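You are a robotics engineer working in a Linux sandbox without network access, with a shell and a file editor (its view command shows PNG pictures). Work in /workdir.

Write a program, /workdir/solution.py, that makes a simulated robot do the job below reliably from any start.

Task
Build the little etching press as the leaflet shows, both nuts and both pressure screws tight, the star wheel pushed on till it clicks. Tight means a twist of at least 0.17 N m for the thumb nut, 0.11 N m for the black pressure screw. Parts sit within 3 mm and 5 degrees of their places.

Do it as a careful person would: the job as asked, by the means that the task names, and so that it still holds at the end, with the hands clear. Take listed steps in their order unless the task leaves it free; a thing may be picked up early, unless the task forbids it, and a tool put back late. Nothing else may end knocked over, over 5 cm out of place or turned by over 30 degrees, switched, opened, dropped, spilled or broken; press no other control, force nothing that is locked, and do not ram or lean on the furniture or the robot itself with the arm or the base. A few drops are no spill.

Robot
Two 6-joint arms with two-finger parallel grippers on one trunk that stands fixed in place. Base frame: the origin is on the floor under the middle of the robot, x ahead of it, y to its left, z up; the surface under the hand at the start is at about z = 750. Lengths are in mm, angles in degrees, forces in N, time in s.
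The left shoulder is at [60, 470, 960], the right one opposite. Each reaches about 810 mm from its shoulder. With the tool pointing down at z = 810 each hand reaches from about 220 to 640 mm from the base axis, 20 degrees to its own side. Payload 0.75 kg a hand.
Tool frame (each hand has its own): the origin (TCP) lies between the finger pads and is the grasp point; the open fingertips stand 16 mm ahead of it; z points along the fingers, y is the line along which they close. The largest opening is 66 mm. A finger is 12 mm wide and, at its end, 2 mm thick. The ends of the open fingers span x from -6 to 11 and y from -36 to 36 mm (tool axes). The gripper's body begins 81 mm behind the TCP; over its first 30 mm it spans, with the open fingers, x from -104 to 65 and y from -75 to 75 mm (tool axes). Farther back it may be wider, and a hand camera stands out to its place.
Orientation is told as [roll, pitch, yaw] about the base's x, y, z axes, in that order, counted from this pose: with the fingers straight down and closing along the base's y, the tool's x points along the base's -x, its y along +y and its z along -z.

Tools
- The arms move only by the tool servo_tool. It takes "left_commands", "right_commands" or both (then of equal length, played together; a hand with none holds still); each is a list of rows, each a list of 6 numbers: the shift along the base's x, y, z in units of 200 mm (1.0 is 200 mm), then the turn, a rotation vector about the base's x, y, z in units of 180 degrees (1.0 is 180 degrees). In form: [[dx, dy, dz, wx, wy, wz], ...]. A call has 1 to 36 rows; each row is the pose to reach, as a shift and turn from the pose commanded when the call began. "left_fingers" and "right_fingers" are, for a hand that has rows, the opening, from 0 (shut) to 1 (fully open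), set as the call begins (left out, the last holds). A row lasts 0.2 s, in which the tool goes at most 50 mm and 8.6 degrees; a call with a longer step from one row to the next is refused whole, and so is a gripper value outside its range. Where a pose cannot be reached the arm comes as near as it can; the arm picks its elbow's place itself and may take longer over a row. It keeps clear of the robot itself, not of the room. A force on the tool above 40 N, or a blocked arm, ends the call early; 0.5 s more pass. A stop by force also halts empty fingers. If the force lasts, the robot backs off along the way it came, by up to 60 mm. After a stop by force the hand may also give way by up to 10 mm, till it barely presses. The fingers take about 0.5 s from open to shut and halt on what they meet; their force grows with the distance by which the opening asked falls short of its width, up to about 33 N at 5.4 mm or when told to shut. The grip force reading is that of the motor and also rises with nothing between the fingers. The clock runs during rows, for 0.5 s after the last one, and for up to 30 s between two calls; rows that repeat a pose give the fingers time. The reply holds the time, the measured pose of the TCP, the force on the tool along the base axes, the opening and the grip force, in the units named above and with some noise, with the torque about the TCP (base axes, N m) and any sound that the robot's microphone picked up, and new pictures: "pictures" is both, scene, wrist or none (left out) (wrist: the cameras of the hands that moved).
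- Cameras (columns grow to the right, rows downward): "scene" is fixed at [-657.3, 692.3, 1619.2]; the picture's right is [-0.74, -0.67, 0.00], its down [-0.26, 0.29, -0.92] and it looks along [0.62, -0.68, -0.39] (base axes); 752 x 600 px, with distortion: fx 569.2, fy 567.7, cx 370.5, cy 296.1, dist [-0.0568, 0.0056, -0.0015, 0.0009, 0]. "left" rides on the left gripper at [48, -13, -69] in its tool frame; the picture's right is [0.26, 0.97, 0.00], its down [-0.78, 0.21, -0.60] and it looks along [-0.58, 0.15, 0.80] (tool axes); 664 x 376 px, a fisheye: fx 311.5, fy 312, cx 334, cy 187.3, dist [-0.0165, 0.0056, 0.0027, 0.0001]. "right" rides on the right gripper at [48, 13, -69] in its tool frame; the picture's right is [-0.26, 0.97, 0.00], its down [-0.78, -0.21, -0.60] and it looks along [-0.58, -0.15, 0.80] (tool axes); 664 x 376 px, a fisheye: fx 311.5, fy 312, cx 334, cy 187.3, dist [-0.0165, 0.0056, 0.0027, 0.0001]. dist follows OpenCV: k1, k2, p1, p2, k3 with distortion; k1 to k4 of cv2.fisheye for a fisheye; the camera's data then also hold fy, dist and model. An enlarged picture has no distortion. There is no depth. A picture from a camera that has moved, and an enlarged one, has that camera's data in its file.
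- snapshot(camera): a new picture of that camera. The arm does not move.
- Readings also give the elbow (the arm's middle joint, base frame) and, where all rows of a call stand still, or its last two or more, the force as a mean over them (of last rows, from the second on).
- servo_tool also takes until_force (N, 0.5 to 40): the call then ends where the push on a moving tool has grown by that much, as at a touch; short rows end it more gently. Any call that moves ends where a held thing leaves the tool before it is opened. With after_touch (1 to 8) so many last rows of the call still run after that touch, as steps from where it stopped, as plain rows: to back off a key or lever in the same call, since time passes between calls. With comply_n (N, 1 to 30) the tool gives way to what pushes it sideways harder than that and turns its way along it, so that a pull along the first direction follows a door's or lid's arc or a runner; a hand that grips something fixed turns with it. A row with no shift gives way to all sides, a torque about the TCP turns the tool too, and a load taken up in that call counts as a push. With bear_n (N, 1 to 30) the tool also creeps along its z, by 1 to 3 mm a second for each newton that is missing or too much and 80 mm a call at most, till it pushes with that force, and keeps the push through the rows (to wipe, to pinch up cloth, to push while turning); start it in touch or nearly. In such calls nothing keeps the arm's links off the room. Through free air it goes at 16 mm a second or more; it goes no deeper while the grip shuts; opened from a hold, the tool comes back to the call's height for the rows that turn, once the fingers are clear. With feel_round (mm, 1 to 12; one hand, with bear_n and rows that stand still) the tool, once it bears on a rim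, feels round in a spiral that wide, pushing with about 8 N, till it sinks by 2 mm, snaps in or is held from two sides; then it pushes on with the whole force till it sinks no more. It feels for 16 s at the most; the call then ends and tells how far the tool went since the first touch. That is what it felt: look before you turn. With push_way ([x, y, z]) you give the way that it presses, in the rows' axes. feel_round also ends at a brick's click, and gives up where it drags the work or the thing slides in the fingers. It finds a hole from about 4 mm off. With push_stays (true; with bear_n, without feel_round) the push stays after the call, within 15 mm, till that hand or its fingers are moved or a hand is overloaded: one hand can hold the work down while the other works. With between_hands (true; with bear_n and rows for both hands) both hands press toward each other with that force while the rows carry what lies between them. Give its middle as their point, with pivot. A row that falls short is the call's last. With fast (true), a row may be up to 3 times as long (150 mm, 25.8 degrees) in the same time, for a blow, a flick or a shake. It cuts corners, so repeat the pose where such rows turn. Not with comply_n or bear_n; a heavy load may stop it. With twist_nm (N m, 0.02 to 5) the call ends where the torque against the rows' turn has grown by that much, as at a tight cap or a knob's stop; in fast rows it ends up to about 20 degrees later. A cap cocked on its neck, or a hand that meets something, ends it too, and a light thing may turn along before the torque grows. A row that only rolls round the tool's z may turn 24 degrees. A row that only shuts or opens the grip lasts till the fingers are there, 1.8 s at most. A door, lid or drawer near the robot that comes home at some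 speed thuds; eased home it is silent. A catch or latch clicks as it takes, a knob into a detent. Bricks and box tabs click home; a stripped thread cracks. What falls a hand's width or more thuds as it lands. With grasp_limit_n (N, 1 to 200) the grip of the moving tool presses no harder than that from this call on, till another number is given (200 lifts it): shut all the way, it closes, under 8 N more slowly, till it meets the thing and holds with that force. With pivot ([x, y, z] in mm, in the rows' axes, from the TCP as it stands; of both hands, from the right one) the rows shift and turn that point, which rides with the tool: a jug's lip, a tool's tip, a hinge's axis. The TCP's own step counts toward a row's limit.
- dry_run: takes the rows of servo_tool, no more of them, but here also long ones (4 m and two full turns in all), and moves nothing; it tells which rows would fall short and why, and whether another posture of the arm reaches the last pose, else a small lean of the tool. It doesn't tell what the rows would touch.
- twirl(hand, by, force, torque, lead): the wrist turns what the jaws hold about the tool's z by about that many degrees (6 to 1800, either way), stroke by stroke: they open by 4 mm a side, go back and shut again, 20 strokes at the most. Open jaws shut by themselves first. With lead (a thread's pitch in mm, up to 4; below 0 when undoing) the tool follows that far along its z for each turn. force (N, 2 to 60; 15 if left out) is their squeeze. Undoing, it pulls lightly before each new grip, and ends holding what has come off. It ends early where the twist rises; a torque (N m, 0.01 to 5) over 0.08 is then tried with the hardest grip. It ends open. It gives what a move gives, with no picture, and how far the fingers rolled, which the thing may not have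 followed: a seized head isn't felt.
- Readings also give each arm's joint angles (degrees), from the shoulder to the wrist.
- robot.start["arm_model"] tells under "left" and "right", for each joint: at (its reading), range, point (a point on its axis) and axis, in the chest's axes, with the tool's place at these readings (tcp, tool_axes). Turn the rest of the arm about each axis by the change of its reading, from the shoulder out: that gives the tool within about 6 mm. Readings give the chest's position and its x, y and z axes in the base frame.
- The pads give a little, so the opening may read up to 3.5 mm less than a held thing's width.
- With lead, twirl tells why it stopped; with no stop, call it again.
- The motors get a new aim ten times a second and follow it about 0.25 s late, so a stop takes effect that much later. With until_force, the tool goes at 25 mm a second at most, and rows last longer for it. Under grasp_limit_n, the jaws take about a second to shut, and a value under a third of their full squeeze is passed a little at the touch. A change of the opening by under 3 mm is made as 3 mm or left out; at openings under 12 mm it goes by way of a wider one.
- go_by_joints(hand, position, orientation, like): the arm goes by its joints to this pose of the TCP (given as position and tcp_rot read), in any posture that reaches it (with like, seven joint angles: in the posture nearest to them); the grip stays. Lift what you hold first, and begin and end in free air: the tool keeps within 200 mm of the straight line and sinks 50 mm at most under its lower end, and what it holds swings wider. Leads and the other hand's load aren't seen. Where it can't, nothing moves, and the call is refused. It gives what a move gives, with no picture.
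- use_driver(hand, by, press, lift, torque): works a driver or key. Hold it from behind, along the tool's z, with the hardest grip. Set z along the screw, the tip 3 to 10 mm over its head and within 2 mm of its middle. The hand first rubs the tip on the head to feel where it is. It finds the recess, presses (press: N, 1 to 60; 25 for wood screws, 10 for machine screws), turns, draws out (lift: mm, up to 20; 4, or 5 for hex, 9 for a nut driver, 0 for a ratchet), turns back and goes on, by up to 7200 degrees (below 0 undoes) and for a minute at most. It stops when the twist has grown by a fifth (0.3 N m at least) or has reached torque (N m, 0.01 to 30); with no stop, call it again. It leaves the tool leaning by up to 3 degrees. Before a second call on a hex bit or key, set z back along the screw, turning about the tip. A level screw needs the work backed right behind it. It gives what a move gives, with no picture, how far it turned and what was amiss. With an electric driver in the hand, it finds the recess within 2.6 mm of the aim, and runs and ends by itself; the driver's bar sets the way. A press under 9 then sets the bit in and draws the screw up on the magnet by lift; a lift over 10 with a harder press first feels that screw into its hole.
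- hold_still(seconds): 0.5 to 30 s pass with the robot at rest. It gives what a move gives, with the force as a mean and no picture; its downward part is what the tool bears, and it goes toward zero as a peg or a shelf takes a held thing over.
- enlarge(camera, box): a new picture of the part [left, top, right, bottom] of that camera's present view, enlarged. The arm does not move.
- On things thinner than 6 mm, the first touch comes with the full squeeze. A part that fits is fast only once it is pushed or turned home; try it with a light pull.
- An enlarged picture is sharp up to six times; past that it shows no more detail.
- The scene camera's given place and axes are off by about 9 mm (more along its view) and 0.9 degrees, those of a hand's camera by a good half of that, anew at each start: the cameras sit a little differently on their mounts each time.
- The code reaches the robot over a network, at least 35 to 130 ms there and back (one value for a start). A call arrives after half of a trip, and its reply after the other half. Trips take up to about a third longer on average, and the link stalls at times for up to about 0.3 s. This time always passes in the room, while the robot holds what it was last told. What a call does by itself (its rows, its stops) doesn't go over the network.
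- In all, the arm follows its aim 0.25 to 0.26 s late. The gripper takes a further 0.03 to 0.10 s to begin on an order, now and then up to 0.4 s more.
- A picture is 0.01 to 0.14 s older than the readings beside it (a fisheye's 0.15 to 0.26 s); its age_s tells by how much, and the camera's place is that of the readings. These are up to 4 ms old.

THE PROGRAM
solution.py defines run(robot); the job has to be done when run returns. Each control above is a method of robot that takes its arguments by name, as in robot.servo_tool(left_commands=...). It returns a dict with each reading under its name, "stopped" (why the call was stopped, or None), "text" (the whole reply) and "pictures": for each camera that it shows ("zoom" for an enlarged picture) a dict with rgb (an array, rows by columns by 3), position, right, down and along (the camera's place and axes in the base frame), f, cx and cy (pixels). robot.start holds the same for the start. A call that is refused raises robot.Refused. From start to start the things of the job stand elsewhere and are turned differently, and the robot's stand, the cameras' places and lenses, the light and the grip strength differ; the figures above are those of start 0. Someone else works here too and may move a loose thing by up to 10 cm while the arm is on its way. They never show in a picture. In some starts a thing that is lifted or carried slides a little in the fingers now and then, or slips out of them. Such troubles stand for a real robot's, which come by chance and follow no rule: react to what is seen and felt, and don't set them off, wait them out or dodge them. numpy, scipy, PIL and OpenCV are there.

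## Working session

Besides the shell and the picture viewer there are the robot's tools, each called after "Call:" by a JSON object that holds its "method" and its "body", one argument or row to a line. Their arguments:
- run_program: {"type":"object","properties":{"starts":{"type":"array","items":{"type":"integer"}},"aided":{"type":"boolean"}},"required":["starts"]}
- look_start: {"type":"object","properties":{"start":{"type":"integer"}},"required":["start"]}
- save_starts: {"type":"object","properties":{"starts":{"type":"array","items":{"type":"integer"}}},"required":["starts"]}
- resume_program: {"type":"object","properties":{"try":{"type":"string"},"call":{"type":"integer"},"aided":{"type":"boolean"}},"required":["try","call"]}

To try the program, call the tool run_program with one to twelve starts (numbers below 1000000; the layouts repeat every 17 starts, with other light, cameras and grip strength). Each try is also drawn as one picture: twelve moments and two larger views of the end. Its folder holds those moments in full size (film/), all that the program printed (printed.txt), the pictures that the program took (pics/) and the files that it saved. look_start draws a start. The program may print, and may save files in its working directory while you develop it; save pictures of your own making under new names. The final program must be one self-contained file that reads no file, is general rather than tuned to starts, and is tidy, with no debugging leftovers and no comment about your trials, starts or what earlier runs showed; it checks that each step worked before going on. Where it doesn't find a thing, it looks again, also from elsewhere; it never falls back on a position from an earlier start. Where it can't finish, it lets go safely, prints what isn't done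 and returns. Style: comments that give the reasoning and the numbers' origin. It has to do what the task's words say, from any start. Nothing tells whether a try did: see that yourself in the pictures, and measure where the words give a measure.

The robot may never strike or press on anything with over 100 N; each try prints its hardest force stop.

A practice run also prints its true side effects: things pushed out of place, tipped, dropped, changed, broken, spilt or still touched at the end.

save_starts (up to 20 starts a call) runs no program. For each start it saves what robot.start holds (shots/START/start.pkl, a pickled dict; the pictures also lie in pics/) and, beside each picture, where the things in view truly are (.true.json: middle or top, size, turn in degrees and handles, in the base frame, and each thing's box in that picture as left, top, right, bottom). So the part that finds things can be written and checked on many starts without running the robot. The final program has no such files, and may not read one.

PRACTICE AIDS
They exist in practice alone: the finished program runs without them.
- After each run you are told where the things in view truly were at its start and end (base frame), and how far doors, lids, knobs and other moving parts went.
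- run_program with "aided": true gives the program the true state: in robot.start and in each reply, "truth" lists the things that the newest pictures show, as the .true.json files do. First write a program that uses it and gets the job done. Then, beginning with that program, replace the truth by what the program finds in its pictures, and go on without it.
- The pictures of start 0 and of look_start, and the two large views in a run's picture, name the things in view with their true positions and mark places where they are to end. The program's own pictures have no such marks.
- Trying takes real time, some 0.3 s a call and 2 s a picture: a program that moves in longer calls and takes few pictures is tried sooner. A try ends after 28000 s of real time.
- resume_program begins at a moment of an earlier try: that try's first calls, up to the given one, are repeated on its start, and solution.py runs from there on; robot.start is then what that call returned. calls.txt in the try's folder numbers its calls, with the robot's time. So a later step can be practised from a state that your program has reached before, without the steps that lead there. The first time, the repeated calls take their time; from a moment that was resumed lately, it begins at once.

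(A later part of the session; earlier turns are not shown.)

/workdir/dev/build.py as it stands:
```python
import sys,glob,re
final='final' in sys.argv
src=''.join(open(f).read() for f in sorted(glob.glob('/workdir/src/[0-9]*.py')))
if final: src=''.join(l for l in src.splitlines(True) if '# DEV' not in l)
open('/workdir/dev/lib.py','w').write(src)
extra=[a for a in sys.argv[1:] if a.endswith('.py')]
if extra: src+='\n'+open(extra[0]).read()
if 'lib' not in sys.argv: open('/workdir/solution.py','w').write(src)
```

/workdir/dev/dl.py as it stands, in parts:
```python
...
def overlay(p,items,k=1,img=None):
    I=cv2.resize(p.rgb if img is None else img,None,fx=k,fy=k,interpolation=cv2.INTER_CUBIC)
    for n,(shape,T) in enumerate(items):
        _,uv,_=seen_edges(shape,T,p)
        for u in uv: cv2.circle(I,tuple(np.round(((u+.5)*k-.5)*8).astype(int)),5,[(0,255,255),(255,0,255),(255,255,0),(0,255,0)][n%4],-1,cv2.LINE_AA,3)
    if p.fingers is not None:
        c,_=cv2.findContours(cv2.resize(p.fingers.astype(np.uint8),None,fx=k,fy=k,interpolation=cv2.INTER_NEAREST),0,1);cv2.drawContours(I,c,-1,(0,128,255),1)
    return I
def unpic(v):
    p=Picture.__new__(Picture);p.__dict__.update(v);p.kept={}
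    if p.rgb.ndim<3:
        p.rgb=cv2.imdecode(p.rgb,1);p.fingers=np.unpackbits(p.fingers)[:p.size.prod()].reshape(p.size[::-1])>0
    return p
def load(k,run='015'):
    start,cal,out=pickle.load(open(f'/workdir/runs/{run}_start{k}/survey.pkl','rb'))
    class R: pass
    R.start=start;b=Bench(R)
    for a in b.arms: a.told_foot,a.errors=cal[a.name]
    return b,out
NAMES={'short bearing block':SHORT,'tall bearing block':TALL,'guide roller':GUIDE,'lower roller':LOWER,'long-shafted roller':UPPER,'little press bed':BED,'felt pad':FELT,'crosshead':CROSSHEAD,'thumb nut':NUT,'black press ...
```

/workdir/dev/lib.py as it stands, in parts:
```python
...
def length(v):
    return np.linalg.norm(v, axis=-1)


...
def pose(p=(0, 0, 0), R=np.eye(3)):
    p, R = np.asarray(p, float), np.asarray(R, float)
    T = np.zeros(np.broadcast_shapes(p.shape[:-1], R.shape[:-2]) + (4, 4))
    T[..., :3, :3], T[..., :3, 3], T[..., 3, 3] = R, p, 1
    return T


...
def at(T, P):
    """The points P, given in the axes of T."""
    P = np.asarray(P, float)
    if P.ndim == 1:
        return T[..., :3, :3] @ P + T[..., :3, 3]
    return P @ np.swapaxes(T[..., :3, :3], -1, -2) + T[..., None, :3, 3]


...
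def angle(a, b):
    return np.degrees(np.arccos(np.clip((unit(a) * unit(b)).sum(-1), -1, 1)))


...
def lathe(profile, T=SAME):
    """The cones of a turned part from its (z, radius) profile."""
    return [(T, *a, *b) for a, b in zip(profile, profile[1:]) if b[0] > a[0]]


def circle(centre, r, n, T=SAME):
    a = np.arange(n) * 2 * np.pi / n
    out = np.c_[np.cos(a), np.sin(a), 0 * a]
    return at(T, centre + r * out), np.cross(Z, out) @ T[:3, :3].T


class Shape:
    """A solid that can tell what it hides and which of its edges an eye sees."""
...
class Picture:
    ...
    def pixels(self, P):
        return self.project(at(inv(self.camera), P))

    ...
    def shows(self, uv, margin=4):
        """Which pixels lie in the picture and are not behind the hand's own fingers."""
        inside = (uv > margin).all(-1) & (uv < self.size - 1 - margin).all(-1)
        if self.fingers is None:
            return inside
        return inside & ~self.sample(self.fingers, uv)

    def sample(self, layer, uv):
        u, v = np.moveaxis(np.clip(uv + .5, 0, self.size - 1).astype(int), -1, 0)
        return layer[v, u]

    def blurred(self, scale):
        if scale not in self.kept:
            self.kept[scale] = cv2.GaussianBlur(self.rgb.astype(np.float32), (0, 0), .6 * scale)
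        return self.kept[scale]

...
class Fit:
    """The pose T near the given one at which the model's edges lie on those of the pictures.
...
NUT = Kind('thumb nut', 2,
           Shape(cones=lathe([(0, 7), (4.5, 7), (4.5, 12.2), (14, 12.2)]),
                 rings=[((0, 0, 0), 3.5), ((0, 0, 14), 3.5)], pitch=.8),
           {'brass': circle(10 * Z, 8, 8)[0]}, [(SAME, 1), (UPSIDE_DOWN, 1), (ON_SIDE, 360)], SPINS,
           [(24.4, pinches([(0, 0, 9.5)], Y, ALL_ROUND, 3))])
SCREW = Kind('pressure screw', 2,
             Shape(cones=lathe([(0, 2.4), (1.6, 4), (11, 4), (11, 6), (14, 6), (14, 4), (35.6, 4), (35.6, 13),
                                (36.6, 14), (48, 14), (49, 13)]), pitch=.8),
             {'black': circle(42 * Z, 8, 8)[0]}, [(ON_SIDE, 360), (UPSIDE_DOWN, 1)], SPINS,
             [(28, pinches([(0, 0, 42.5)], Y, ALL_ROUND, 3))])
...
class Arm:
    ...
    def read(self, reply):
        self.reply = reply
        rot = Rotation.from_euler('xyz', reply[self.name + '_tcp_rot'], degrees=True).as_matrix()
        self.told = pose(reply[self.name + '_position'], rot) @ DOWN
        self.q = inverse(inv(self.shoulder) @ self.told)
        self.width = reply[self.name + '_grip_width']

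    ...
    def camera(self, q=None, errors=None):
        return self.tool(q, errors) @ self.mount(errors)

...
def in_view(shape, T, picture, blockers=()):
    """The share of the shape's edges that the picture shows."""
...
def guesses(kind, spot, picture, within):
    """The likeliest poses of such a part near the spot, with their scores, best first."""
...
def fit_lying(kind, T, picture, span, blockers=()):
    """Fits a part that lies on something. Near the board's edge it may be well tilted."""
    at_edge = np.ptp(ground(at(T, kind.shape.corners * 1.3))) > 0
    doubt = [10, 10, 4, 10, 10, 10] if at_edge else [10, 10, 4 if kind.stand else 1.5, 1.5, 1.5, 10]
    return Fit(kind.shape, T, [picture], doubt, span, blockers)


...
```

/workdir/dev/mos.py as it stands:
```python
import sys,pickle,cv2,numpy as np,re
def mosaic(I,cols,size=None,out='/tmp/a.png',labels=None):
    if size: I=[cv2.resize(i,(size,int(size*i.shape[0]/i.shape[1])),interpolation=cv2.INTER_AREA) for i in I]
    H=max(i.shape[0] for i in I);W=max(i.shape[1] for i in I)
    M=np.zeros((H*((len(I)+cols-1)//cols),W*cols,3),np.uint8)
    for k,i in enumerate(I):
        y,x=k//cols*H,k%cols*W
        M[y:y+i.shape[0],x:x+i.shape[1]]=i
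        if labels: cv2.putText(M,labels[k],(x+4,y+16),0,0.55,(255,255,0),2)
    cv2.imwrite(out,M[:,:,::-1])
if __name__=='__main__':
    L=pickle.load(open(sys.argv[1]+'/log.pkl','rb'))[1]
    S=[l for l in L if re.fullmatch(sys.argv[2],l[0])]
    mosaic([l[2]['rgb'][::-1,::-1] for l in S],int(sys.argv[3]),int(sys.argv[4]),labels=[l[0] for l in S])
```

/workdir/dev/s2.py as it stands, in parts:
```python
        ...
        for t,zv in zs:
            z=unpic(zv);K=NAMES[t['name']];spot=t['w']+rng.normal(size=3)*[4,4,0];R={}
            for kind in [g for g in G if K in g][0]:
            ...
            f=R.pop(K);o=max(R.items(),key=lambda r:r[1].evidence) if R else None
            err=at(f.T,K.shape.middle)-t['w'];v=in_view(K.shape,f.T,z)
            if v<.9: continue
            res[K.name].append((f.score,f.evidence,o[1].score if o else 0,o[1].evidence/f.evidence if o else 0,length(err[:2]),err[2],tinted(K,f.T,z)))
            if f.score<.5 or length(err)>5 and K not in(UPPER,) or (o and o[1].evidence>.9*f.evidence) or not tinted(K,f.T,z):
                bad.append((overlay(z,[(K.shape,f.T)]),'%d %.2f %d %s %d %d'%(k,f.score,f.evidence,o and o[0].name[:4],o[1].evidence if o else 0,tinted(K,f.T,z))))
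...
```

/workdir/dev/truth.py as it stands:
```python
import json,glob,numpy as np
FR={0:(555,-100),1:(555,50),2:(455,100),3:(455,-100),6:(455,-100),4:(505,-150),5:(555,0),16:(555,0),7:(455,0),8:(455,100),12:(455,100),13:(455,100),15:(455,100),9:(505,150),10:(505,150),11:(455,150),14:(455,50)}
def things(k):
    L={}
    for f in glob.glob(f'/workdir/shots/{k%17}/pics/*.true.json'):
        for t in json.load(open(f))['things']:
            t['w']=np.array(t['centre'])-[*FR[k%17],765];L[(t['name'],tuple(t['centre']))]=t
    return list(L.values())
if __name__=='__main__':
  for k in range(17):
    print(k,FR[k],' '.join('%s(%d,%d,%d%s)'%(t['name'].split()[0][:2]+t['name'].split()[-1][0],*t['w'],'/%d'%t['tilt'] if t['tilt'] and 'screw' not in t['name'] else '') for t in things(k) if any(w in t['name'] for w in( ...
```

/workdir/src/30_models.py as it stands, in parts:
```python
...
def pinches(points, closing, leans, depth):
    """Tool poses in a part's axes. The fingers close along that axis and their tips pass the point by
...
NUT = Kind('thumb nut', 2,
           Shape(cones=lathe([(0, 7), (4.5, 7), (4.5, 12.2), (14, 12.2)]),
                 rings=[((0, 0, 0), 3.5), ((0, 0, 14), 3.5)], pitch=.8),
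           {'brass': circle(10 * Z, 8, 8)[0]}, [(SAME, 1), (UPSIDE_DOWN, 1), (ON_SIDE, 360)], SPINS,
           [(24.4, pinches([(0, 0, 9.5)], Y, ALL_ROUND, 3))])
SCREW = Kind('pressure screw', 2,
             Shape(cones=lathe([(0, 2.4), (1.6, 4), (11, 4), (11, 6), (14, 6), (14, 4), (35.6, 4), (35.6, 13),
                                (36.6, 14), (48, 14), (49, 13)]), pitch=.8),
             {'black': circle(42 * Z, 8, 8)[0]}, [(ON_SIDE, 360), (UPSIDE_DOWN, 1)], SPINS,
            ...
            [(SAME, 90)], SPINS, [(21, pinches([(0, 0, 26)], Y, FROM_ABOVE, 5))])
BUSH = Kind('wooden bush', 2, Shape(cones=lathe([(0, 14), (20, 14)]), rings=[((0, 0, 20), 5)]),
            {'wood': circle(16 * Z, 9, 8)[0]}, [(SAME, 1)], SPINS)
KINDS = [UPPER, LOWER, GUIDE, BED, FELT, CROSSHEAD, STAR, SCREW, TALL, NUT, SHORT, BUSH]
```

View /tmp/a.png

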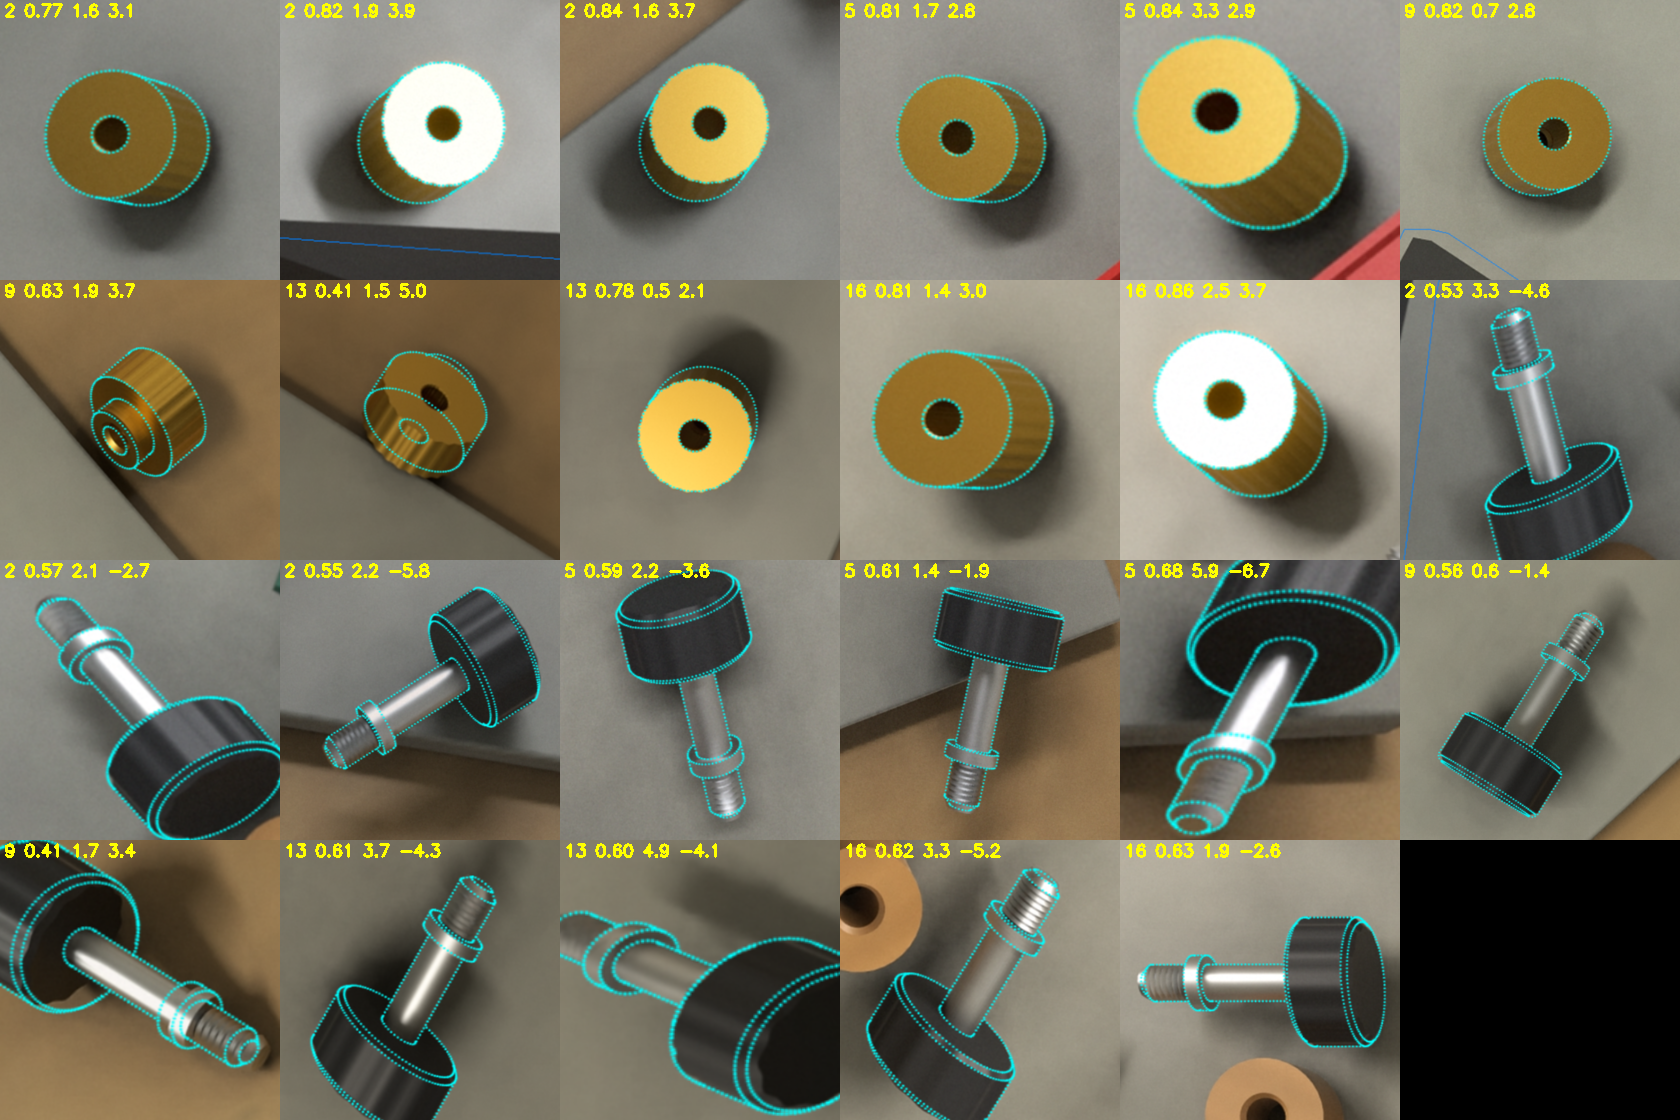

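```bash
cd /workdir/dev; python - <<'E'
import truth
for k in (0,9):
  print({t['name']:t['size'] for t in truth.things(k)})
E
cat > p2.py <<'E'
from dl import *
def nut(r,z0,h,hole,boss): return Shape(cones=lathe([(0,boss),(z0,boss),(z0,r),(h,r)]),rings=[((0,0,0),hole),((0,0,h),hole)],pitch=.8)
def screw(r,z0,z1,c0,c1,rc,a,b,rs,rt,ct): return Shape(cones=lathe([(0,rt-ct),(ct,rt),(a,rt),(a,rc),(b,rc),(b,rs),(z0,rs),(z0,r-c0),(z0+c0,r),(z1-c1,r),(z1,r-c1)]),pitch=.8)
def bush(r,h,hole,ch): return Shape(cones=lathe([(0,r),(h,r)]),rings=[((0,0,h),hole),((0,0,h),hole+ch)],pitch=.8)
K,make,p={'nut':(NUT,nut,[12.3,4.5,14,3.5,7]),'screw':(SCREW,screw,[13.8,35.6,49,.6,1,6,11,14,4,4,1.6])}[sys.argv[1]]
D=[]
for k in (2,4,5,9,13,16):
    b,out=load(k)
    for h,pv,zs in out:
        for t,zv in zs:
            if NAMES[t['name']] is K and t['tilt'] in(0,90):
                z=unpic(zv);w=t['w']-5*Z
                scores,poses=guesses(K,w,z,16)
                f=max([fit_lying(K,T,z,4) for T in poses[:4]],key=lambda f:f.evidence)
                if f.score>.5 and in_view(K.shape,f.T,z)>.9:
                    m=at(f.T,K.shape.middle);e=z.camera[:3,3];m2=e+(m-e)*(w[2]-e[2])/(m[2]-e[2]);z.kept={}
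                    D.append([z,pose(m2-m)@f.T])
D=D[::len(D)//16+1];print(len(D))
def cost(p):
    s=make(*p);return np.mean([Fit(s,T,[z],[3,3,.03,1,1,5],1).score for z,T in D])
p=np.array(p,float);best=cost(p)
for d in (.3,.15,.08):
    for i in range(len(p)):
        for sg in (1,-1):
            while True:
                q=p.copy();q[i]+=sg*d
                if q[i]<.1: break
                c=cost(q)
                if c<=best+.0005: break
                p,best=q,c
    print(p,best,flush=True)
E
python p2.py nut & python p2.py screw; wait
```

```text
{'short bearing block': [28.0, 19.0, 12.0], 'tall bearing block': [28.0, 19.0, 26.0], 'guide roller': [16.0, 16.0, 90.0], 'lower roller': [30.0, 30.0, 92.0], 'long-shafted roller': [30.0, 30.0, 113.0], 'little press bed': [200.0, 58.0, 8.0], 'felt pad': [110.0, 54.0, 5.0], 'crosshead': [58.0, 96.0, 8.0], 'thumb nut': [25.0, 25.0, 14.0], 'black pressure screw': [28.0, 28.0, 49.0], 'little star wheel': [99.0, 99.0, 36.0]}
{'short bearing block': [28.0, 19.0, 12.0], 'tall bearing block': [28.0, 19.0, 26.0], 'guide roller': [16.0, 16.0, 90.0], 'lower roller': [30.0, 30.0, 92.0], 'long-shafted roller': [30.0, 30.0, 113.0], 'little press bed': [200.0, 58.0, 8.0], 'felt pad': [110.0, 54.0, 5.0], 'crosshead': [58.0, 96.0, 8.0], 'thumb nut': [25.0, 25.0, 14.0], 'black pressure screw': [28.0, 28.0, 49.0], 'little star wheel': [99.0, 99.0, 36.0]}
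12
[12.3  3.9 14.   3.5  7.6] 0.805778342587287
[12.3  3.9 14.   3.5  7.6] 0.805778342587287
[12.3   3.9  14.    3.42  7.6 ] 0.8063060334698567
12
[13.5 35.6 48.7  0.3  1.3  6.  11.  14.   4.   4.   1.6] 0.5585497548551623
[13.65 35.75 48.85  0.15  1.75  6.   10.85 13.85  4.    3.85  1.45] 0.618935829082197
[13.73 35.75 48.85  0.15  1.91  6.   10.77 13.85  4.    3.85  1.37] 0.6363462566101888
```

```bash
cd /workdir; python - <<'E'
s=open('src/30_models.py').read()
s=s.replace("lathe([(0, 7), (4.5, 7), (4.5, 12.2), (14, 12.2)])","lathe([(0, 7.5), (4, 7.5), (4, 12.32), (14, 12.32)])").replace("[(24.4, pinches([(0, 0, 9.5)]","[(25, pinches([(0, 0, 9.5)]")
s=s.replace('''[(0, 2.4), (1.6, 4), (11, 4), (11, 6), (14, 6), (14, 4), (35.6, 4), (35.6, 13),
                                (36.6, 14), (48, 14), (49, 13)]''','''[(0, 2.5), (1.4, 3.9), (10.9, 3.9), (10.9, 6), (13.9, 6), (13.9, 4), (35.9, 4),
                                (35.9, 13.75), (47, 13.75), (49, 11.8)]''')
open('src/30_models.py','w').write(s)
E
cd dev; python build.py lib; cat > p3.py <<'E'
from dl import *
def bush(r,h,hole,ch): return Shape(cones=lathe([(0,r),(h,r)]),rings=[((0,0,h),hole)],pitch=.8)
D=[];I=[]
for k in (2,5,9,13,16):
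    b,out=load(k)
    for h,pv,zs in out:
        for t,zv in zs:
            z=unpic(zv)
            for xy in((-3,-370),(-81,-370)):
                T=pose((*xy,-5))
                if in_view(BUSH.shape,T,z)==1 and z.shows(z.pixels(T[:3,3]),60): D.append((z,T))
            for name,w,r in(('cr',(-70,200,5),45),('gu',(-75,290,5),45),('peg',(57,-245,5),30),('fe',(-170,0,0),60),('xh',(-55,-295,0),55),('bed',(55,280,0),100)):
                if NAMES[t['name']].name[:2] in {'cr':'lo','gu':'gu','peg':'cr st','fe':'fe','xh':'cr','bed':'be'}[name] and z.shows(z.pixels(np.array(w,float)),100) and angle(z.camera[:3,3]-w,Z)>32: I.append((name,z.rgb))
D=D[::len(D)//14+1];print(len(D))
R=[(np.mean([Fit(s,T,[z],[2,2,.03,.1,.1,5],3).score for z,T in D]),r,h) for r in(11,12,13) for h in(10,12,14,16,18,20) for s in[bush(r,h,4.5,1)]]
print(sorted(R)[::-1][:4]);_,r,h=max(R);s=bush(r,h,4.5,1)
J=[overlay(z,[(s,Fit(s,T,[z],[2,2,.03,.1,.1,5],3).T)]) for z,T in D[:4]]
for n in('cr','gu','peg','fe','xh','bed'): J+=[i[1] for i in I if i[0]==n][:2]
mosaic([cv2.resize(j,(400,400)) for j in J],4)
E
python p3.py
```

```text
12
[(np.float64(0.4679488418744849), 13, 16), (np.float64(0.4629585053299441), 13, 12), (np.float64(0.4587476105363723), 13, 14), (np.float64(0.41200090363313113), 13, 18)]
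```

View /tmp/a.png

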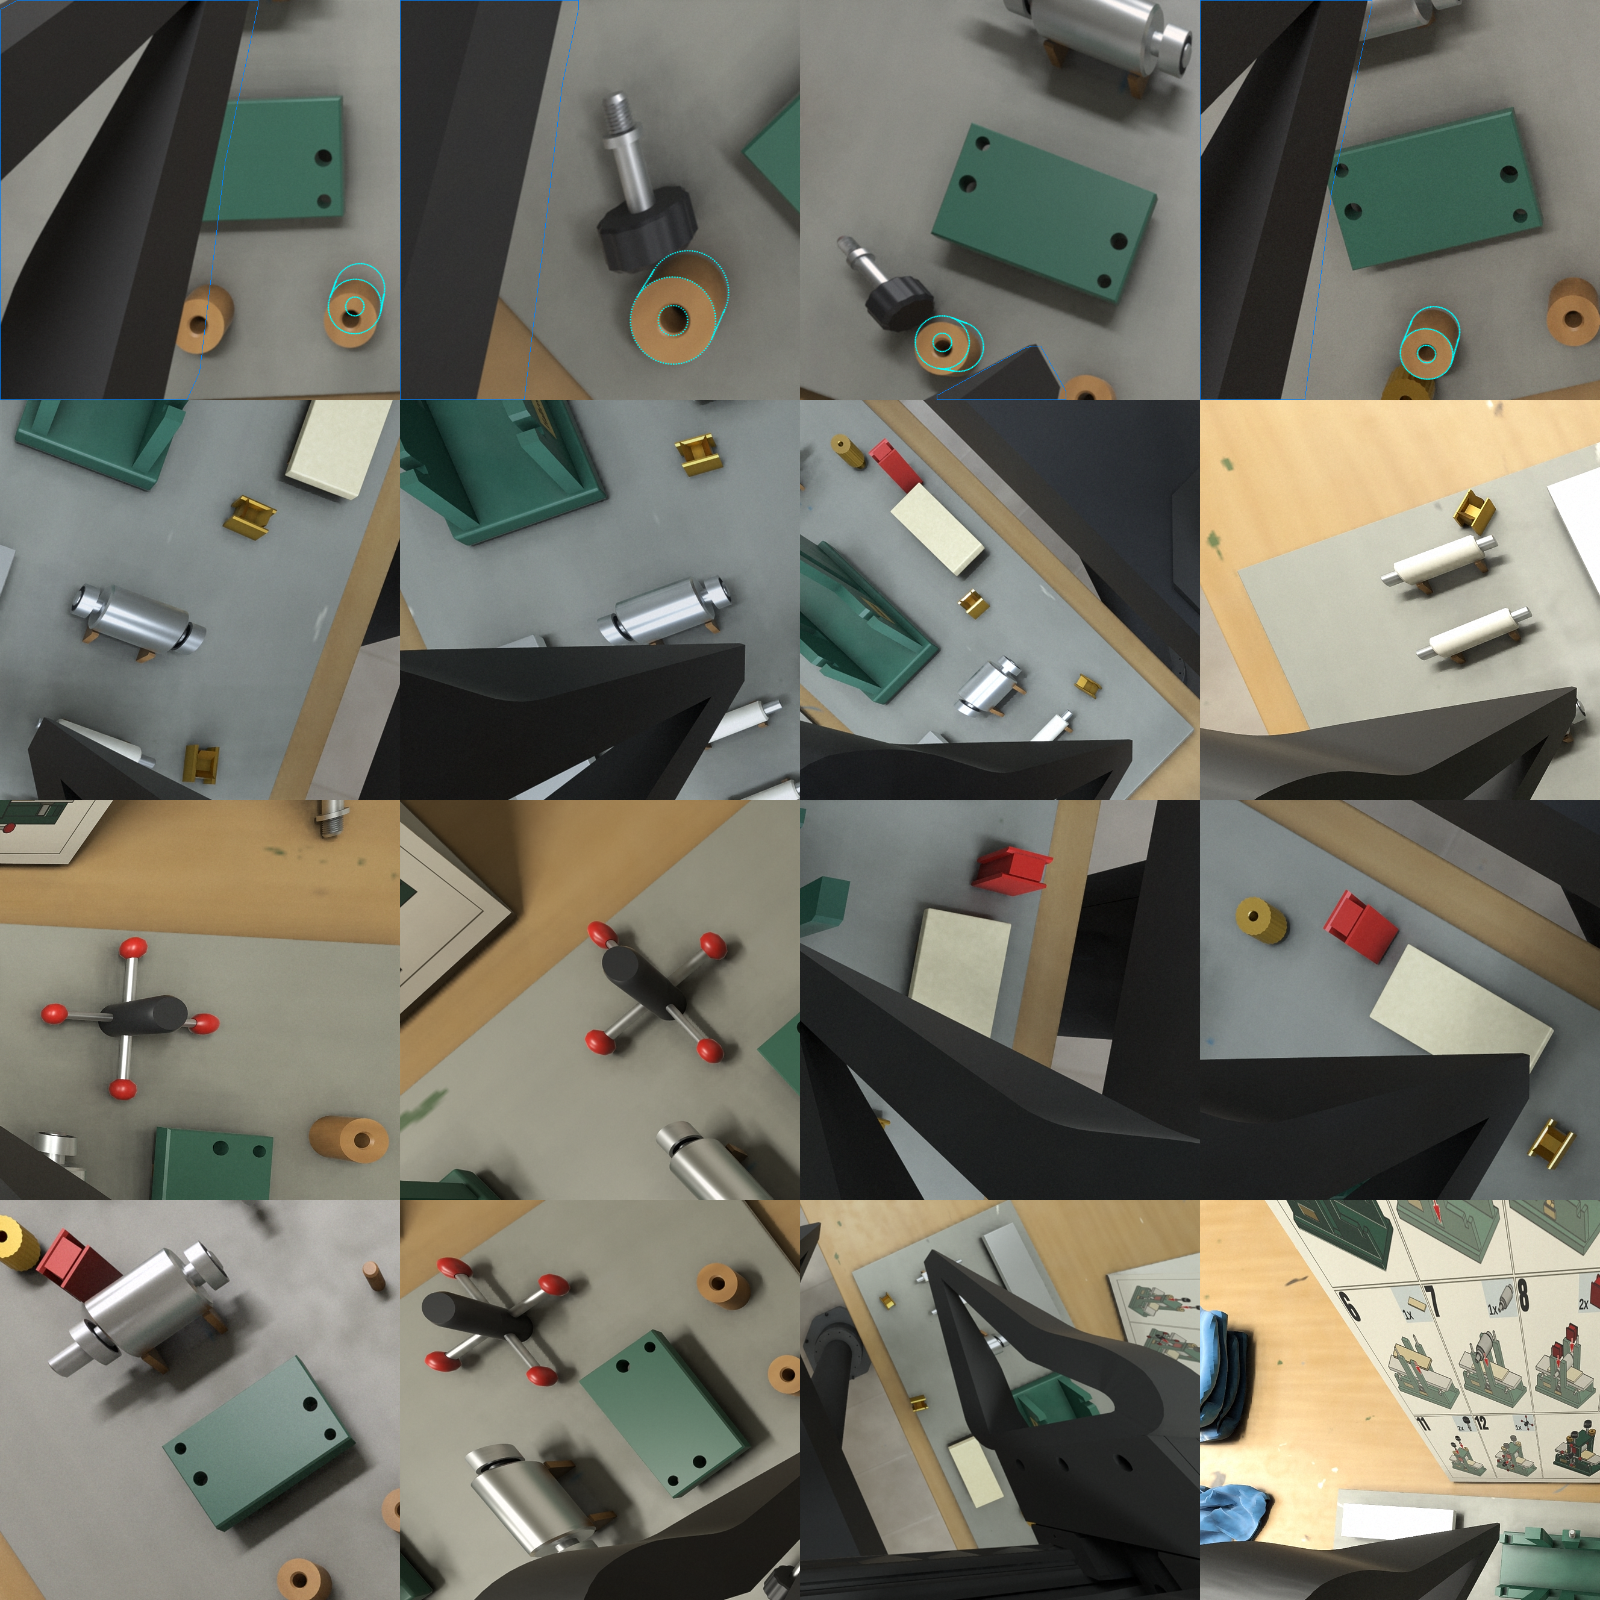

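```bash
cd /workdir; python - <<'E'
s=open('src/30_models.py').read()
s=s.replace("lathe([(0, 14), (20, 14)]), rings=[((0, 0, 20), 5)])","lathe([(0, 13), (16, 13)]), rings=[((0, 0, 16), 4.5)], pitch=.8)").replace("circle(16 * Z, 9, 8)","circle(14 * Z, 9, 8)")
open('src/30_models.py','w').write(s)
E
cd dev; python build.py lib; sed -i "s/spot=t\['w'\]+/t['w']=t['w']-5*Z;spot=t['w']+/; s/o\[1\].evidence>.9\*f.evidence/o[1].evidence>.98*f.evidence/" s2.py; (python s2.py 2 4 5 >/tmp/o1; cp /tmp/a.png /tmp/b.png) & (sed 's#mosaic(\(.*\))$#mosaic(\1,out="/tmp/c.png")#' s2.py > s2b.py; python s2b.py 9 13 16 > /tmp/o2); wait; cat /tmp/o1 /tmp/o2; python -c "
import cv2,numpy as np
a,b=cv2.imread('/tmp/b.png'),cv2.imread('/tmp/c.png');cv2.imwrite('/tmp/a.png',np.vstack([a[:900],b[:900]]))"
```

```text
tall bearing block   22 min [  0.68 139.16   0.     0.     0.13  -0.5    1.  ] med [  0.85 233.19   0.     0.     0.65   7.85   1.  ] max [  0.92 288.68   0.     0.     2.7   25.27   1.  ]
short bearing block  21 min [  0.77 171.54   0.3   -0.     0.05  -2.16   1.  ] med [  0.86 254.95   0.41   0.08   0.52   5.6    1.  ] max [  0.9  358.88   0.62   0.29   1.33  18.75   1.  ]
felt                 11 min [  0.84 220.61   0.21  -0.1    0.06  -2.04   1.  ] med [  0.88 291.45   0.32   0.03   1.25  12.44   1.  ] max [  0.98 334.48   0.65   0.64   3.56  18.04   1.  ]
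guide roller         17 min [  0.72 143.88   0.26  -0.16   0.14  -0.24   1.  ] med [  0.77 165.31   0.33   0.08   0.49   5.03   1.  ] max [  0.85 198.16   0.64   1.46   1.39  19.3    1.  ]
lower roller         12 min [  0.71 237.21   0.4    0.22   0.05  -0.65   1.  ] med [  0.74 277.23   0.67   0.93   0.29   9.55   1.  ] max [  0.79 290.42   0.74   0.97   1.44  20.68   1.  ]
bed                  3 min [  0.88 301.19   0.59   0.33   0.55  -7.7    1.  ] med [  0.92 334.89   0.75   0.45   2.92  -5.08   1.  ] max [  0.95 442.66   0.82   0.57   3.52   2.9    1.  ]
thumb nut            23 min [ 0.71 55.86  0.24 -0.16  0.19 -0.42  0.  ] med [ 0.82 81.97  0.38  0.17  0.55  5.48  1.  ] max [ 0.93 99.64  0.8   1.26  1.54 25.34  1.  ]
star wheel           5 min [  0.66 201.51   0.25  -0.07   0.18  -1.33   0.  ] med [  0.72 227.78   0.32   0.02   0.41  -0.1    1.  ] max [  0.81 287.22   0.44   0.22   0.75   4.99   1.  ]
long-shafted roller  4 min [  0.69 245.36   0.68   0.87   0.53  -0.55   1.  ] med [  0.75 300.24   0.74   0.91   0.62   1.83   1.  ] max [  0.77 308.24   0.77   0.93   0.73   9.93   1.  ]
crosshead            9 min [  0.68 255.55   0.     0.     0.03  -1.3    0.  ] med [  0.7  277.66   0.     0.     0.75   9.58   1.  ] max [  0.82 355.15   0.     0.     1.34  21.65   1.  ]
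pressure screw       15 min [ 0.54 81.23  0.14 -0.75  0.11 -0.49  1.  ] med [  0.65 120.54   0.21  -0.41   0.52   4.56   1.  ] max [  0.76 147.81   0.28  -0.08   1.74  10.17   1.  ]
83
short bearing block  21 min [ 0.42 42.5   0.34  0.03  0.11 -0.26  0.  ] med [  0.85 254.18   0.41   0.08   0.49   6.96   1.  ] max [  0.92 320.61   0.64   0.37   9.16  19.92   1.  ]
star wheel           8 min [  0.59 156.09   0.2   -0.15   0.33  -1.16   0.  ] med [  0.75 246.92   0.33   0.05   1.15   4.34   1.  ] max [  0.81 287.65   0.49   0.26   2.07  14.61   1.  ]
tall bearing block   12 min [  0.74 154.39   0.     0.     0.25  -1.     1.  ] med [  0.8  208.67   0.     0.     0.62   1.87   1.  ] max [  0.96 273.18   0.     0.     2.82  15.36   1.  ]
long-shafted roller  9 min [  0.68 249.48   0.69   0.87   0.25  -1.02   1.  ] med [  0.75 294.43   0.75   0.91   0.64   5.08   1.  ] max [  0.8  329.57   0.77   0.96   1.47  19.34   1.  ]
felt                 8 min [  0.82 247.54   0.27  -0.04   0.17  -1.39   1.  ] med [  0.87 280.39   0.43   0.31   1.42   3.64   1.  ] max [  0.98 335.17   0.64   0.6    3.83  13.5    1.  ]
thumb nut            17 min [ 0.37 13.87  0.29 -0.03  0.2  -1.24  0.  ] med [ 0.79 78.61  0.34  0.14  1.    5.45  1.  ] max [  0.89 108.55   0.66   3.14   3.46  15.79   1.  ]
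lower roller         8 min [  0.69 246.35   0.63   0.86   0.16  -0.49   1.  ] med [  0.77 280.87   0.7    0.94   0.3    4.14   1.  ] max [  0.82 319.76   0.76   0.99   1.12  10.29   1.  ]
guide roller         13 min [  0.73 152.6    0.23  -0.27   0.18  -0.95   1.  ] med [  0.8  178.12   0.32   0.03   0.58   8.6    1.  ] max [  0.84 190.04   0.65   1.1    0.99  20.45   1.  ]
bed                  6 min [  0.83 303.     0.41   0.13   0.19  -3.78   1.  ] med [  0.91 408.38   0.75   0.39   0.69   2.63   1.  ] max [  0.96 478.26   0.85   0.52   1.56   8.26   1.  ]
pressure screw       14 min [ 0.34 14.08  0.11 -5.04  0.24 -0.36  1.  ] med [  0.67 127.05   0.16  -0.54   0.96   5.05   1.  ] max [  0.76 142.83   0.24  -0.24   6.44  10.43   1.  ]
crosshead            6 min [  0.74 265.04   0.     0.     0.22   2.48   1.  ] med [  0.8  305.95   0.     0.     1.3    8.52   1.  ] max [  0.84 374.16   0.     0.     1.61  20.11   1.  ]
63
```

```bash
cd /workdir/dev; sed -i "s/t\['w'\]=t\['w'\]-5\*Z;spot=t\['w'\]+/w=t['w']-5*Z;spot=w+/; s/-t\['w'\];v=/-w;v=/; s/length(err)>5 and K not in(UPPER,)/length(err)>4 and K is not BED/" s2.py; (python s2.py 2 4 5 >/tmp/o1; cp /tmp/a.png /tmp/b.png) & (sed 's#mosaic(\(.*\))$#mosaic(\1,out="/tmp/c.png")#' s2.py > s2b.py; python s2b.py 9 13 16 > /tmp/o2); wait; cat /tmp/o1 /tmp/o2 | awk '{print}' | sed 's/min \[.*med/med/; s/max.*//' | cut -c1-100; python -c "
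import cv2,numpy as np
a,b=cv2.imread('/tmp/b.png'),cv2.imread('/tmp/c.png');cv2.imwrite('/tmp/a.png',np.vstack([a[:900],b[:900]]))"
```

```text
tall bearing block   22 med [  0.85 233.19   0.     0.     0.65   0.06   1.  ] 
short bearing block  21 med [  0.86 254.95   0.41   0.08   0.52   0.35   1.  ] 
felt                 11 med [  0.88 291.45   0.32   0.03   1.25  -1.96   1.  ] 
guide roller         17 med [  0.77 165.31   0.33   0.08   0.49  -0.18   1.  ] 
lower roller         12 med [  0.74 277.23   0.67   0.93   0.29  -0.1    1.  ] 
bed                  3 med [  0.92 334.89   0.75   0.45   2.92  -5.08   1.  ] 
thumb nut            23 med [ 0.82 81.97  0.38  0.17  0.55  0.25  1.  ] 
star wheel           5 med [  0.72 227.78   0.32   0.02   0.41  -1.15   1.  ] 
long-shafted roller  4 med [  0.75 300.24   0.74   0.91   0.62  -0.51   1.  ] 
crosshead            9 med [  0.7  277.66   0.     0.     0.75  -0.42   1.  ] 
pressure screw       15 med [  0.65 120.54   0.21  -0.41   0.52  -0.2    1.  ] 
12
short bearing block  21 med [  0.85 254.18   0.41   0.08   0.49   0.16   1.  ] 
star wheel           8 med [  0.75 246.92   0.33   0.05   1.15  -0.45   1.  ] 
tall bearing block   12 med [  0.8  208.67   0.     0.     0.62  -0.1    1.  ] 
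long-shafted roller  9 med [  0.75 294.43   0.75   0.91   0.64  -0.06   1.  ] 
felt                 8 med [  0.87 280.39   0.43   0.31   1.42  -1.45   1.  ] 
thumb nut            17 med [ 0.79 78.61  0.34  0.14  1.    0.27  1.  ] 
lower roller         8 med [  0.77 280.87   0.7    0.94   0.3   -0.44   1.  ] 
guide roller         13 med [  0.8  178.12   0.32   0.03   0.58  -0.24   1.  ] 
bed                  6 med [  0.91 408.38   0.75   0.39   0.69  -2.37   1.  ] 
pressure screw       14 med [  0.67 127.05   0.16  -0.54   0.96   0.01   1.  ] 
crosshead            6 med [  0.8  305.95   0.     0.     1.3   -1.14   1.  ] 
16
```

View /tmp/a.png

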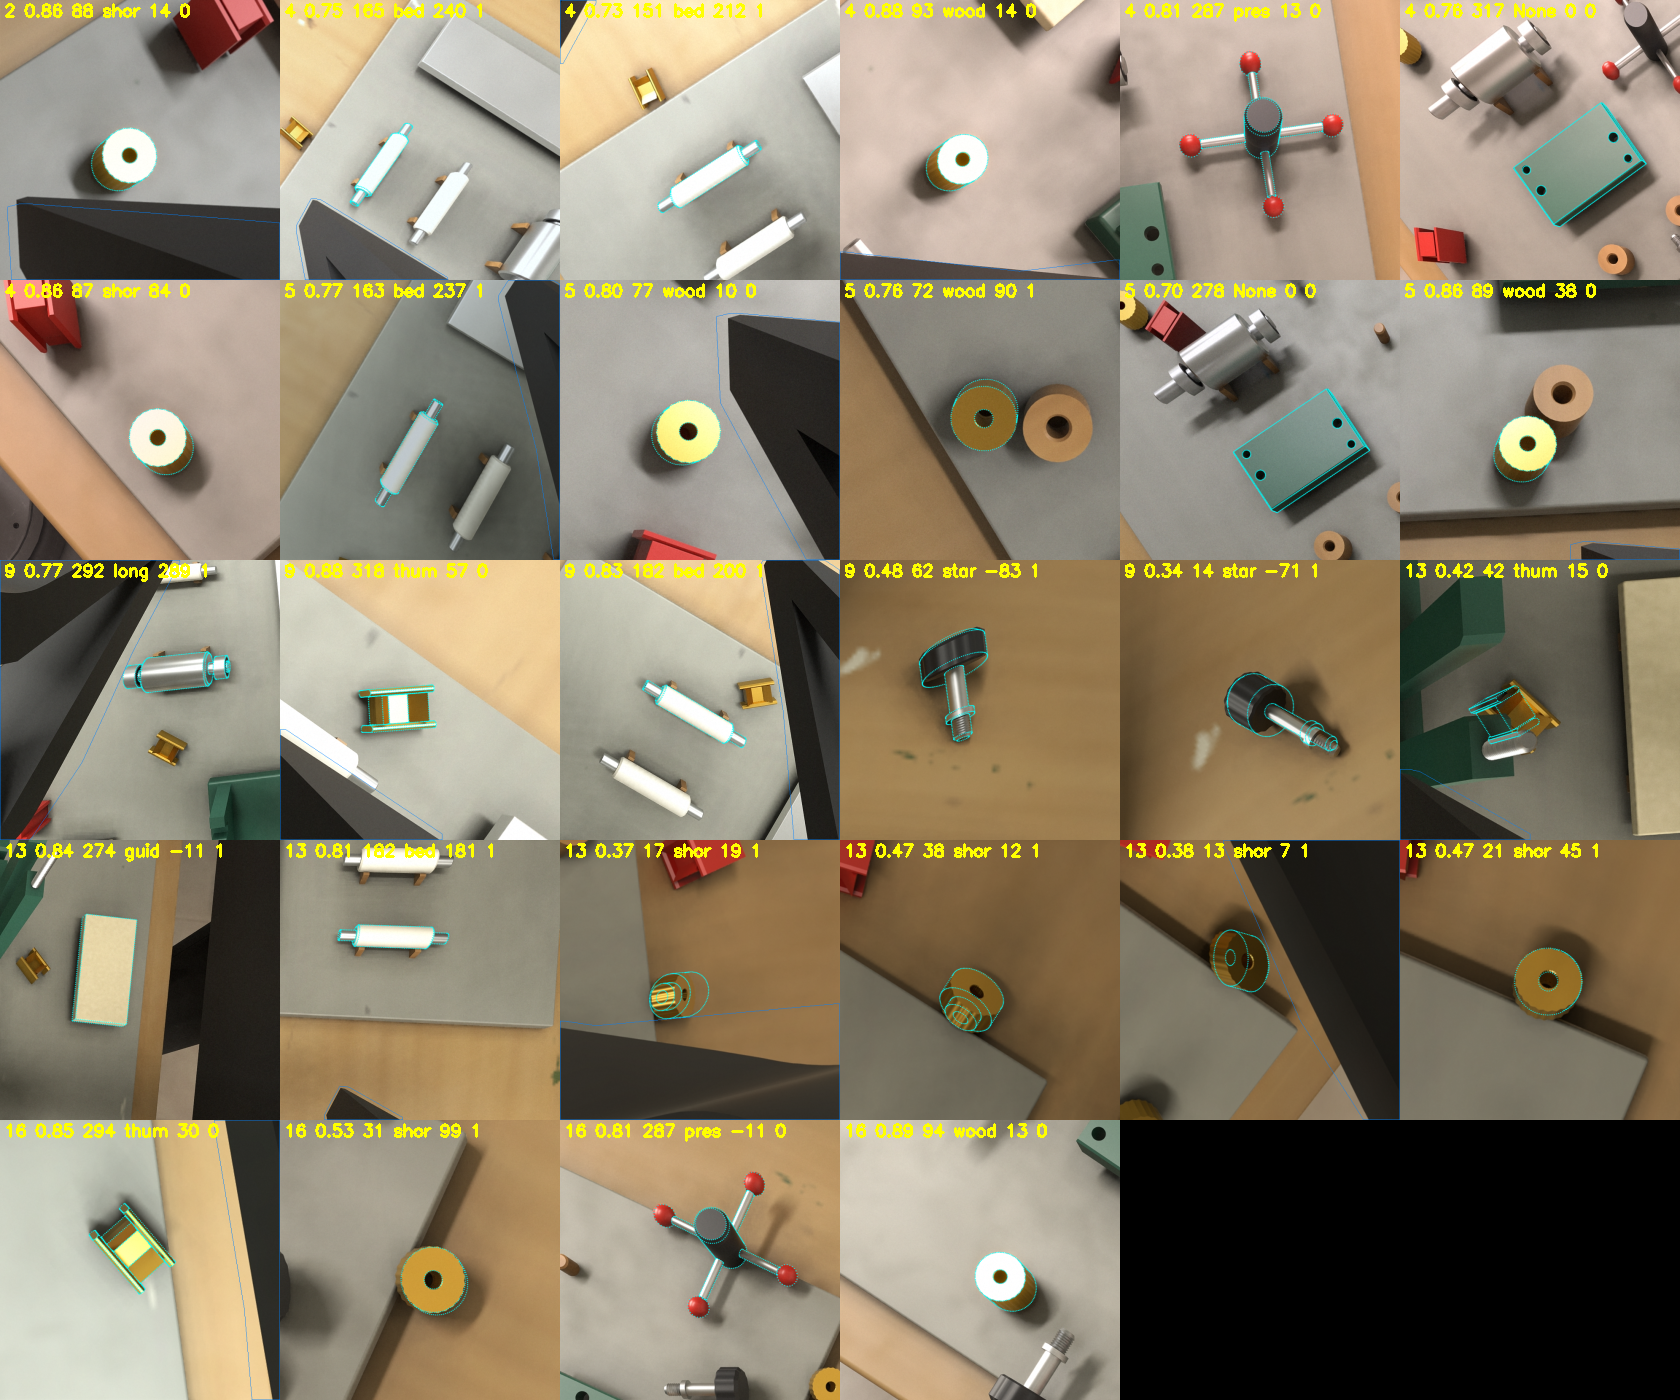

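```bash
cd /workdir/dev; cat > s3.py <<'E'
from dl import *
from collections import defaultdict
def hsv(rgb): return cv2.cvtColor((np.array(rgb,np.float32)/255)[None],cv2.COLOR_RGB2HSV)[0]
rng=np.random.default_rng(0)
for k in (2,4,5,9,13,16):
    b,out=load(k)
    for hh in('right',):
        S=defaultdict(list)
        for h,pv,zs in out:
            if h!=hh: continue
            p=unpic(pv)
            def add(n,P):
                uv=p.pixels(P);ok=p.shows(uv,8)&(length(P-p.camera[:3,3])<420);S[n]+=list(p.sample(p.blurred(1),uv[ok]))
            add('board',rng.uniform((-210,-400,-5),(100,400,-5),(400,3)))
            add('table',rng.uniform((-200,-500,-15),(100,-430,-15),(300,3)))
            for t,zv in zs:
                w=t['w']-5*Z
                if 'nut' in t['name']: add('nut',w+circle(4*Z,8,12)[0])
                if 'short' in t['name']: add('short',w+circle(2*Z,6,12)[0])
                if 'screw' in t['name']: pass
                if 'tall' in t['name']: add('tall',w+circle(2*Z,5,12)[0])
                if 'cross' in t['name']: add('cross',w+circle(4*Z,20,12)[0])
            add('bush',np.vstack([circle(np.array([x,-370,11.]),9,12)[0] for x in(-3,-81)]))
        g=np.median(S['board'],0);print(k,hh,'board',g)
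        for n in('table','bush','nut','short','tall','cross'):
            if not S[n]: continue
            H=hsv(S[n]);W=hsv(np.array(S[n])*g.mean()/g)
            f=lambda H:' '.join('%5.2f'%x for x in np.r_[np.percentile((H[:,0]+60)%360-60,[10,50,90]),np.percentile(H[:,1],[10,50,90])])
            print('   %-6s'%n,f(H),' | wb ',f(W))
E
python s3.py
```

```text
2 right board [140.33 139.81 133.47]
   table  33.58 34.66 35.59  0.38  0.41  0.43  | wb  31.88 33.11 34.12  0.35  0.38  0.40
   bush   30.08 31.18 34.16  0.18  0.48  0.51  | wb  26.94 29.56 30.98  0.14  0.46  0.49
   nut    39.52 40.78 46.24  0.08  0.67  0.71  | wb  37.27 40.60 48.90  0.04  0.66  0.69
   short  42.04 45.17 48.21  0.40  0.50  0.60  | wb  41.72 44.82 47.81  0.37  0.47  0.58
   tall    0.79  2.00  3.24  0.55  0.70  0.78  | wb  -1.49  0.63  2.42  0.54  0.69  0.77
   cross  155.96 157.92 158.90  0.31  0.36  0.40  | wb  162.77 165.07 166.37  0.32  0.37  0.41
4 right board [165.88 150.08 136.68]
   table  28.44 29.49 30.18  0.48  0.50  0.52  | wb  31.74 33.20 34.13  0.37  0.40  0.41
   bush   25.48 27.23 28.02  0.32  0.54  0.59  | wb  27.31 30.02 31.09  0.17  0.45  0.50
   nut    34.39 35.88 42.82  0.12  0.72  0.76  | wb  39.28 41.03 189.27  0.06  0.66  0.70
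   short  31.25 35.84 40.71  0.30  0.44  0.75  | wb  35.10 43.04 60.68  0.16  0.32  0.69
   tall    2.68  3.15  4.01  0.51  0.73  0.80  | wb  -3.78  1.13  2.71  0.43  0.67  0.76
   cross  118.54 140.83 143.25  0.11  0.28  0.31  | wb  161.20 162.99 173.86  0.19  0.35  0.38
5 right board [156.98 154.06 146.12]
   table  31.97 33.80 35.11  0.40  0.44  0.46  | wb  31.10 33.30 34.85  0.35  0.39  0.42
   bush   27.94 30.98 35.78  0.09  0.45  0.58  | wb  21.66 29.76 32.44  0.02  0.41  0.54
   nut    39.27 41.32 60.38  0.11  0.66  0.72  | wb  39.95 42.13 79.57  0.08  0.63  0.70
   short  37.24 39.87 40.52  0.66  0.68  0.79  | wb  37.70 40.48 41.15  0.64  0.65  0.77
   tall    1.35  2.10  2.99  0.56  0.66  0.75  | wb  -1.08  0.43  1.94  0.54  0.63  0.74
   cross  153.23 155.28 158.38  0.15  0.34  0.40  | wb  161.48 163.57 178.94  0.16  0.35  0.41
9 right board [161.22 158.35 141.31]
   table  35.25 36.05 36.60  0.46  0.47  0.49  | wb  32.80 33.77 34.46  0.38  0.40  0.42
   bush   32.00 33.02 37.50  0.26  0.50  0.56  | wb  28.42 30.39 31.48  0.15  0.43  0.50
   nut    35.99 40.88 47.08  0.60  0.70  0.85  | wb  35.88 40.94 47.49  0.55  0.66  0.83
   tall    3.66  4.04  5.17  0.65  0.67  0.81  | wb   0.03  0.36  3.67  0.60  0.63  0.78
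   cross  138.18 145.80 147.11  0.19  0.37  0.38  | wb  160.98 162.67 171.67  0.20  0.38  0.39
13 right board [134.93 129.99 110.06]
   table  32.20 33.86 34.78  0.49  0.51  0.53  | wb  28.79 30.99 32.14  0.38  0.40  0.42
   bush   30.97 31.68 34.40  0.35  0.55  0.58  | wb  24.75 28.63 29.77  0.21  0.45  0.48
   nut    37.70 38.85 44.29  0.63  0.74  0.81  | wb  38.22 39.59 45.37  0.55  0.68  0.77
   short  38.00 44.65 47.86  0.27  0.37  0.64  | wb  37.89 43.52 49.53  0.11  0.23  0.55
   tall    4.19  4.42  4.67  0.77  0.79  0.82  | wb   1.39  1.67  2.10  0.72  0.75  0.77
   cross  139.80 141.09 142.20  0.34  0.35  0.37  | wb  164.27 165.71 167.22  0.37  0.38  0.39
16 right board [183.59 175.98 157.81]
   table  33.46 34.12 34.69  0.46  0.47  0.49  | wb  32.80 33.70 34.44  0.37  0.39  0.40
   bush   30.37 31.59 34.02  0.30  0.52  0.55  | wb  27.79 30.50 31.57  0.19  0.44  0.48
   nut    39.21 40.10 45.49  0.06  0.71  0.74  | wb  40.69 41.68 223.08  0.13  0.66  0.70
   tall    3.58  3.97  4.14  0.63  0.72  0.76  | wb  -0.34  1.34  2.06  0.58  0.67  0.72
   cross  135.26 142.58 145.40  0.16  0.31  0.36  | wb  161.32 163.17 174.70  0.19  0.34  0.39
```

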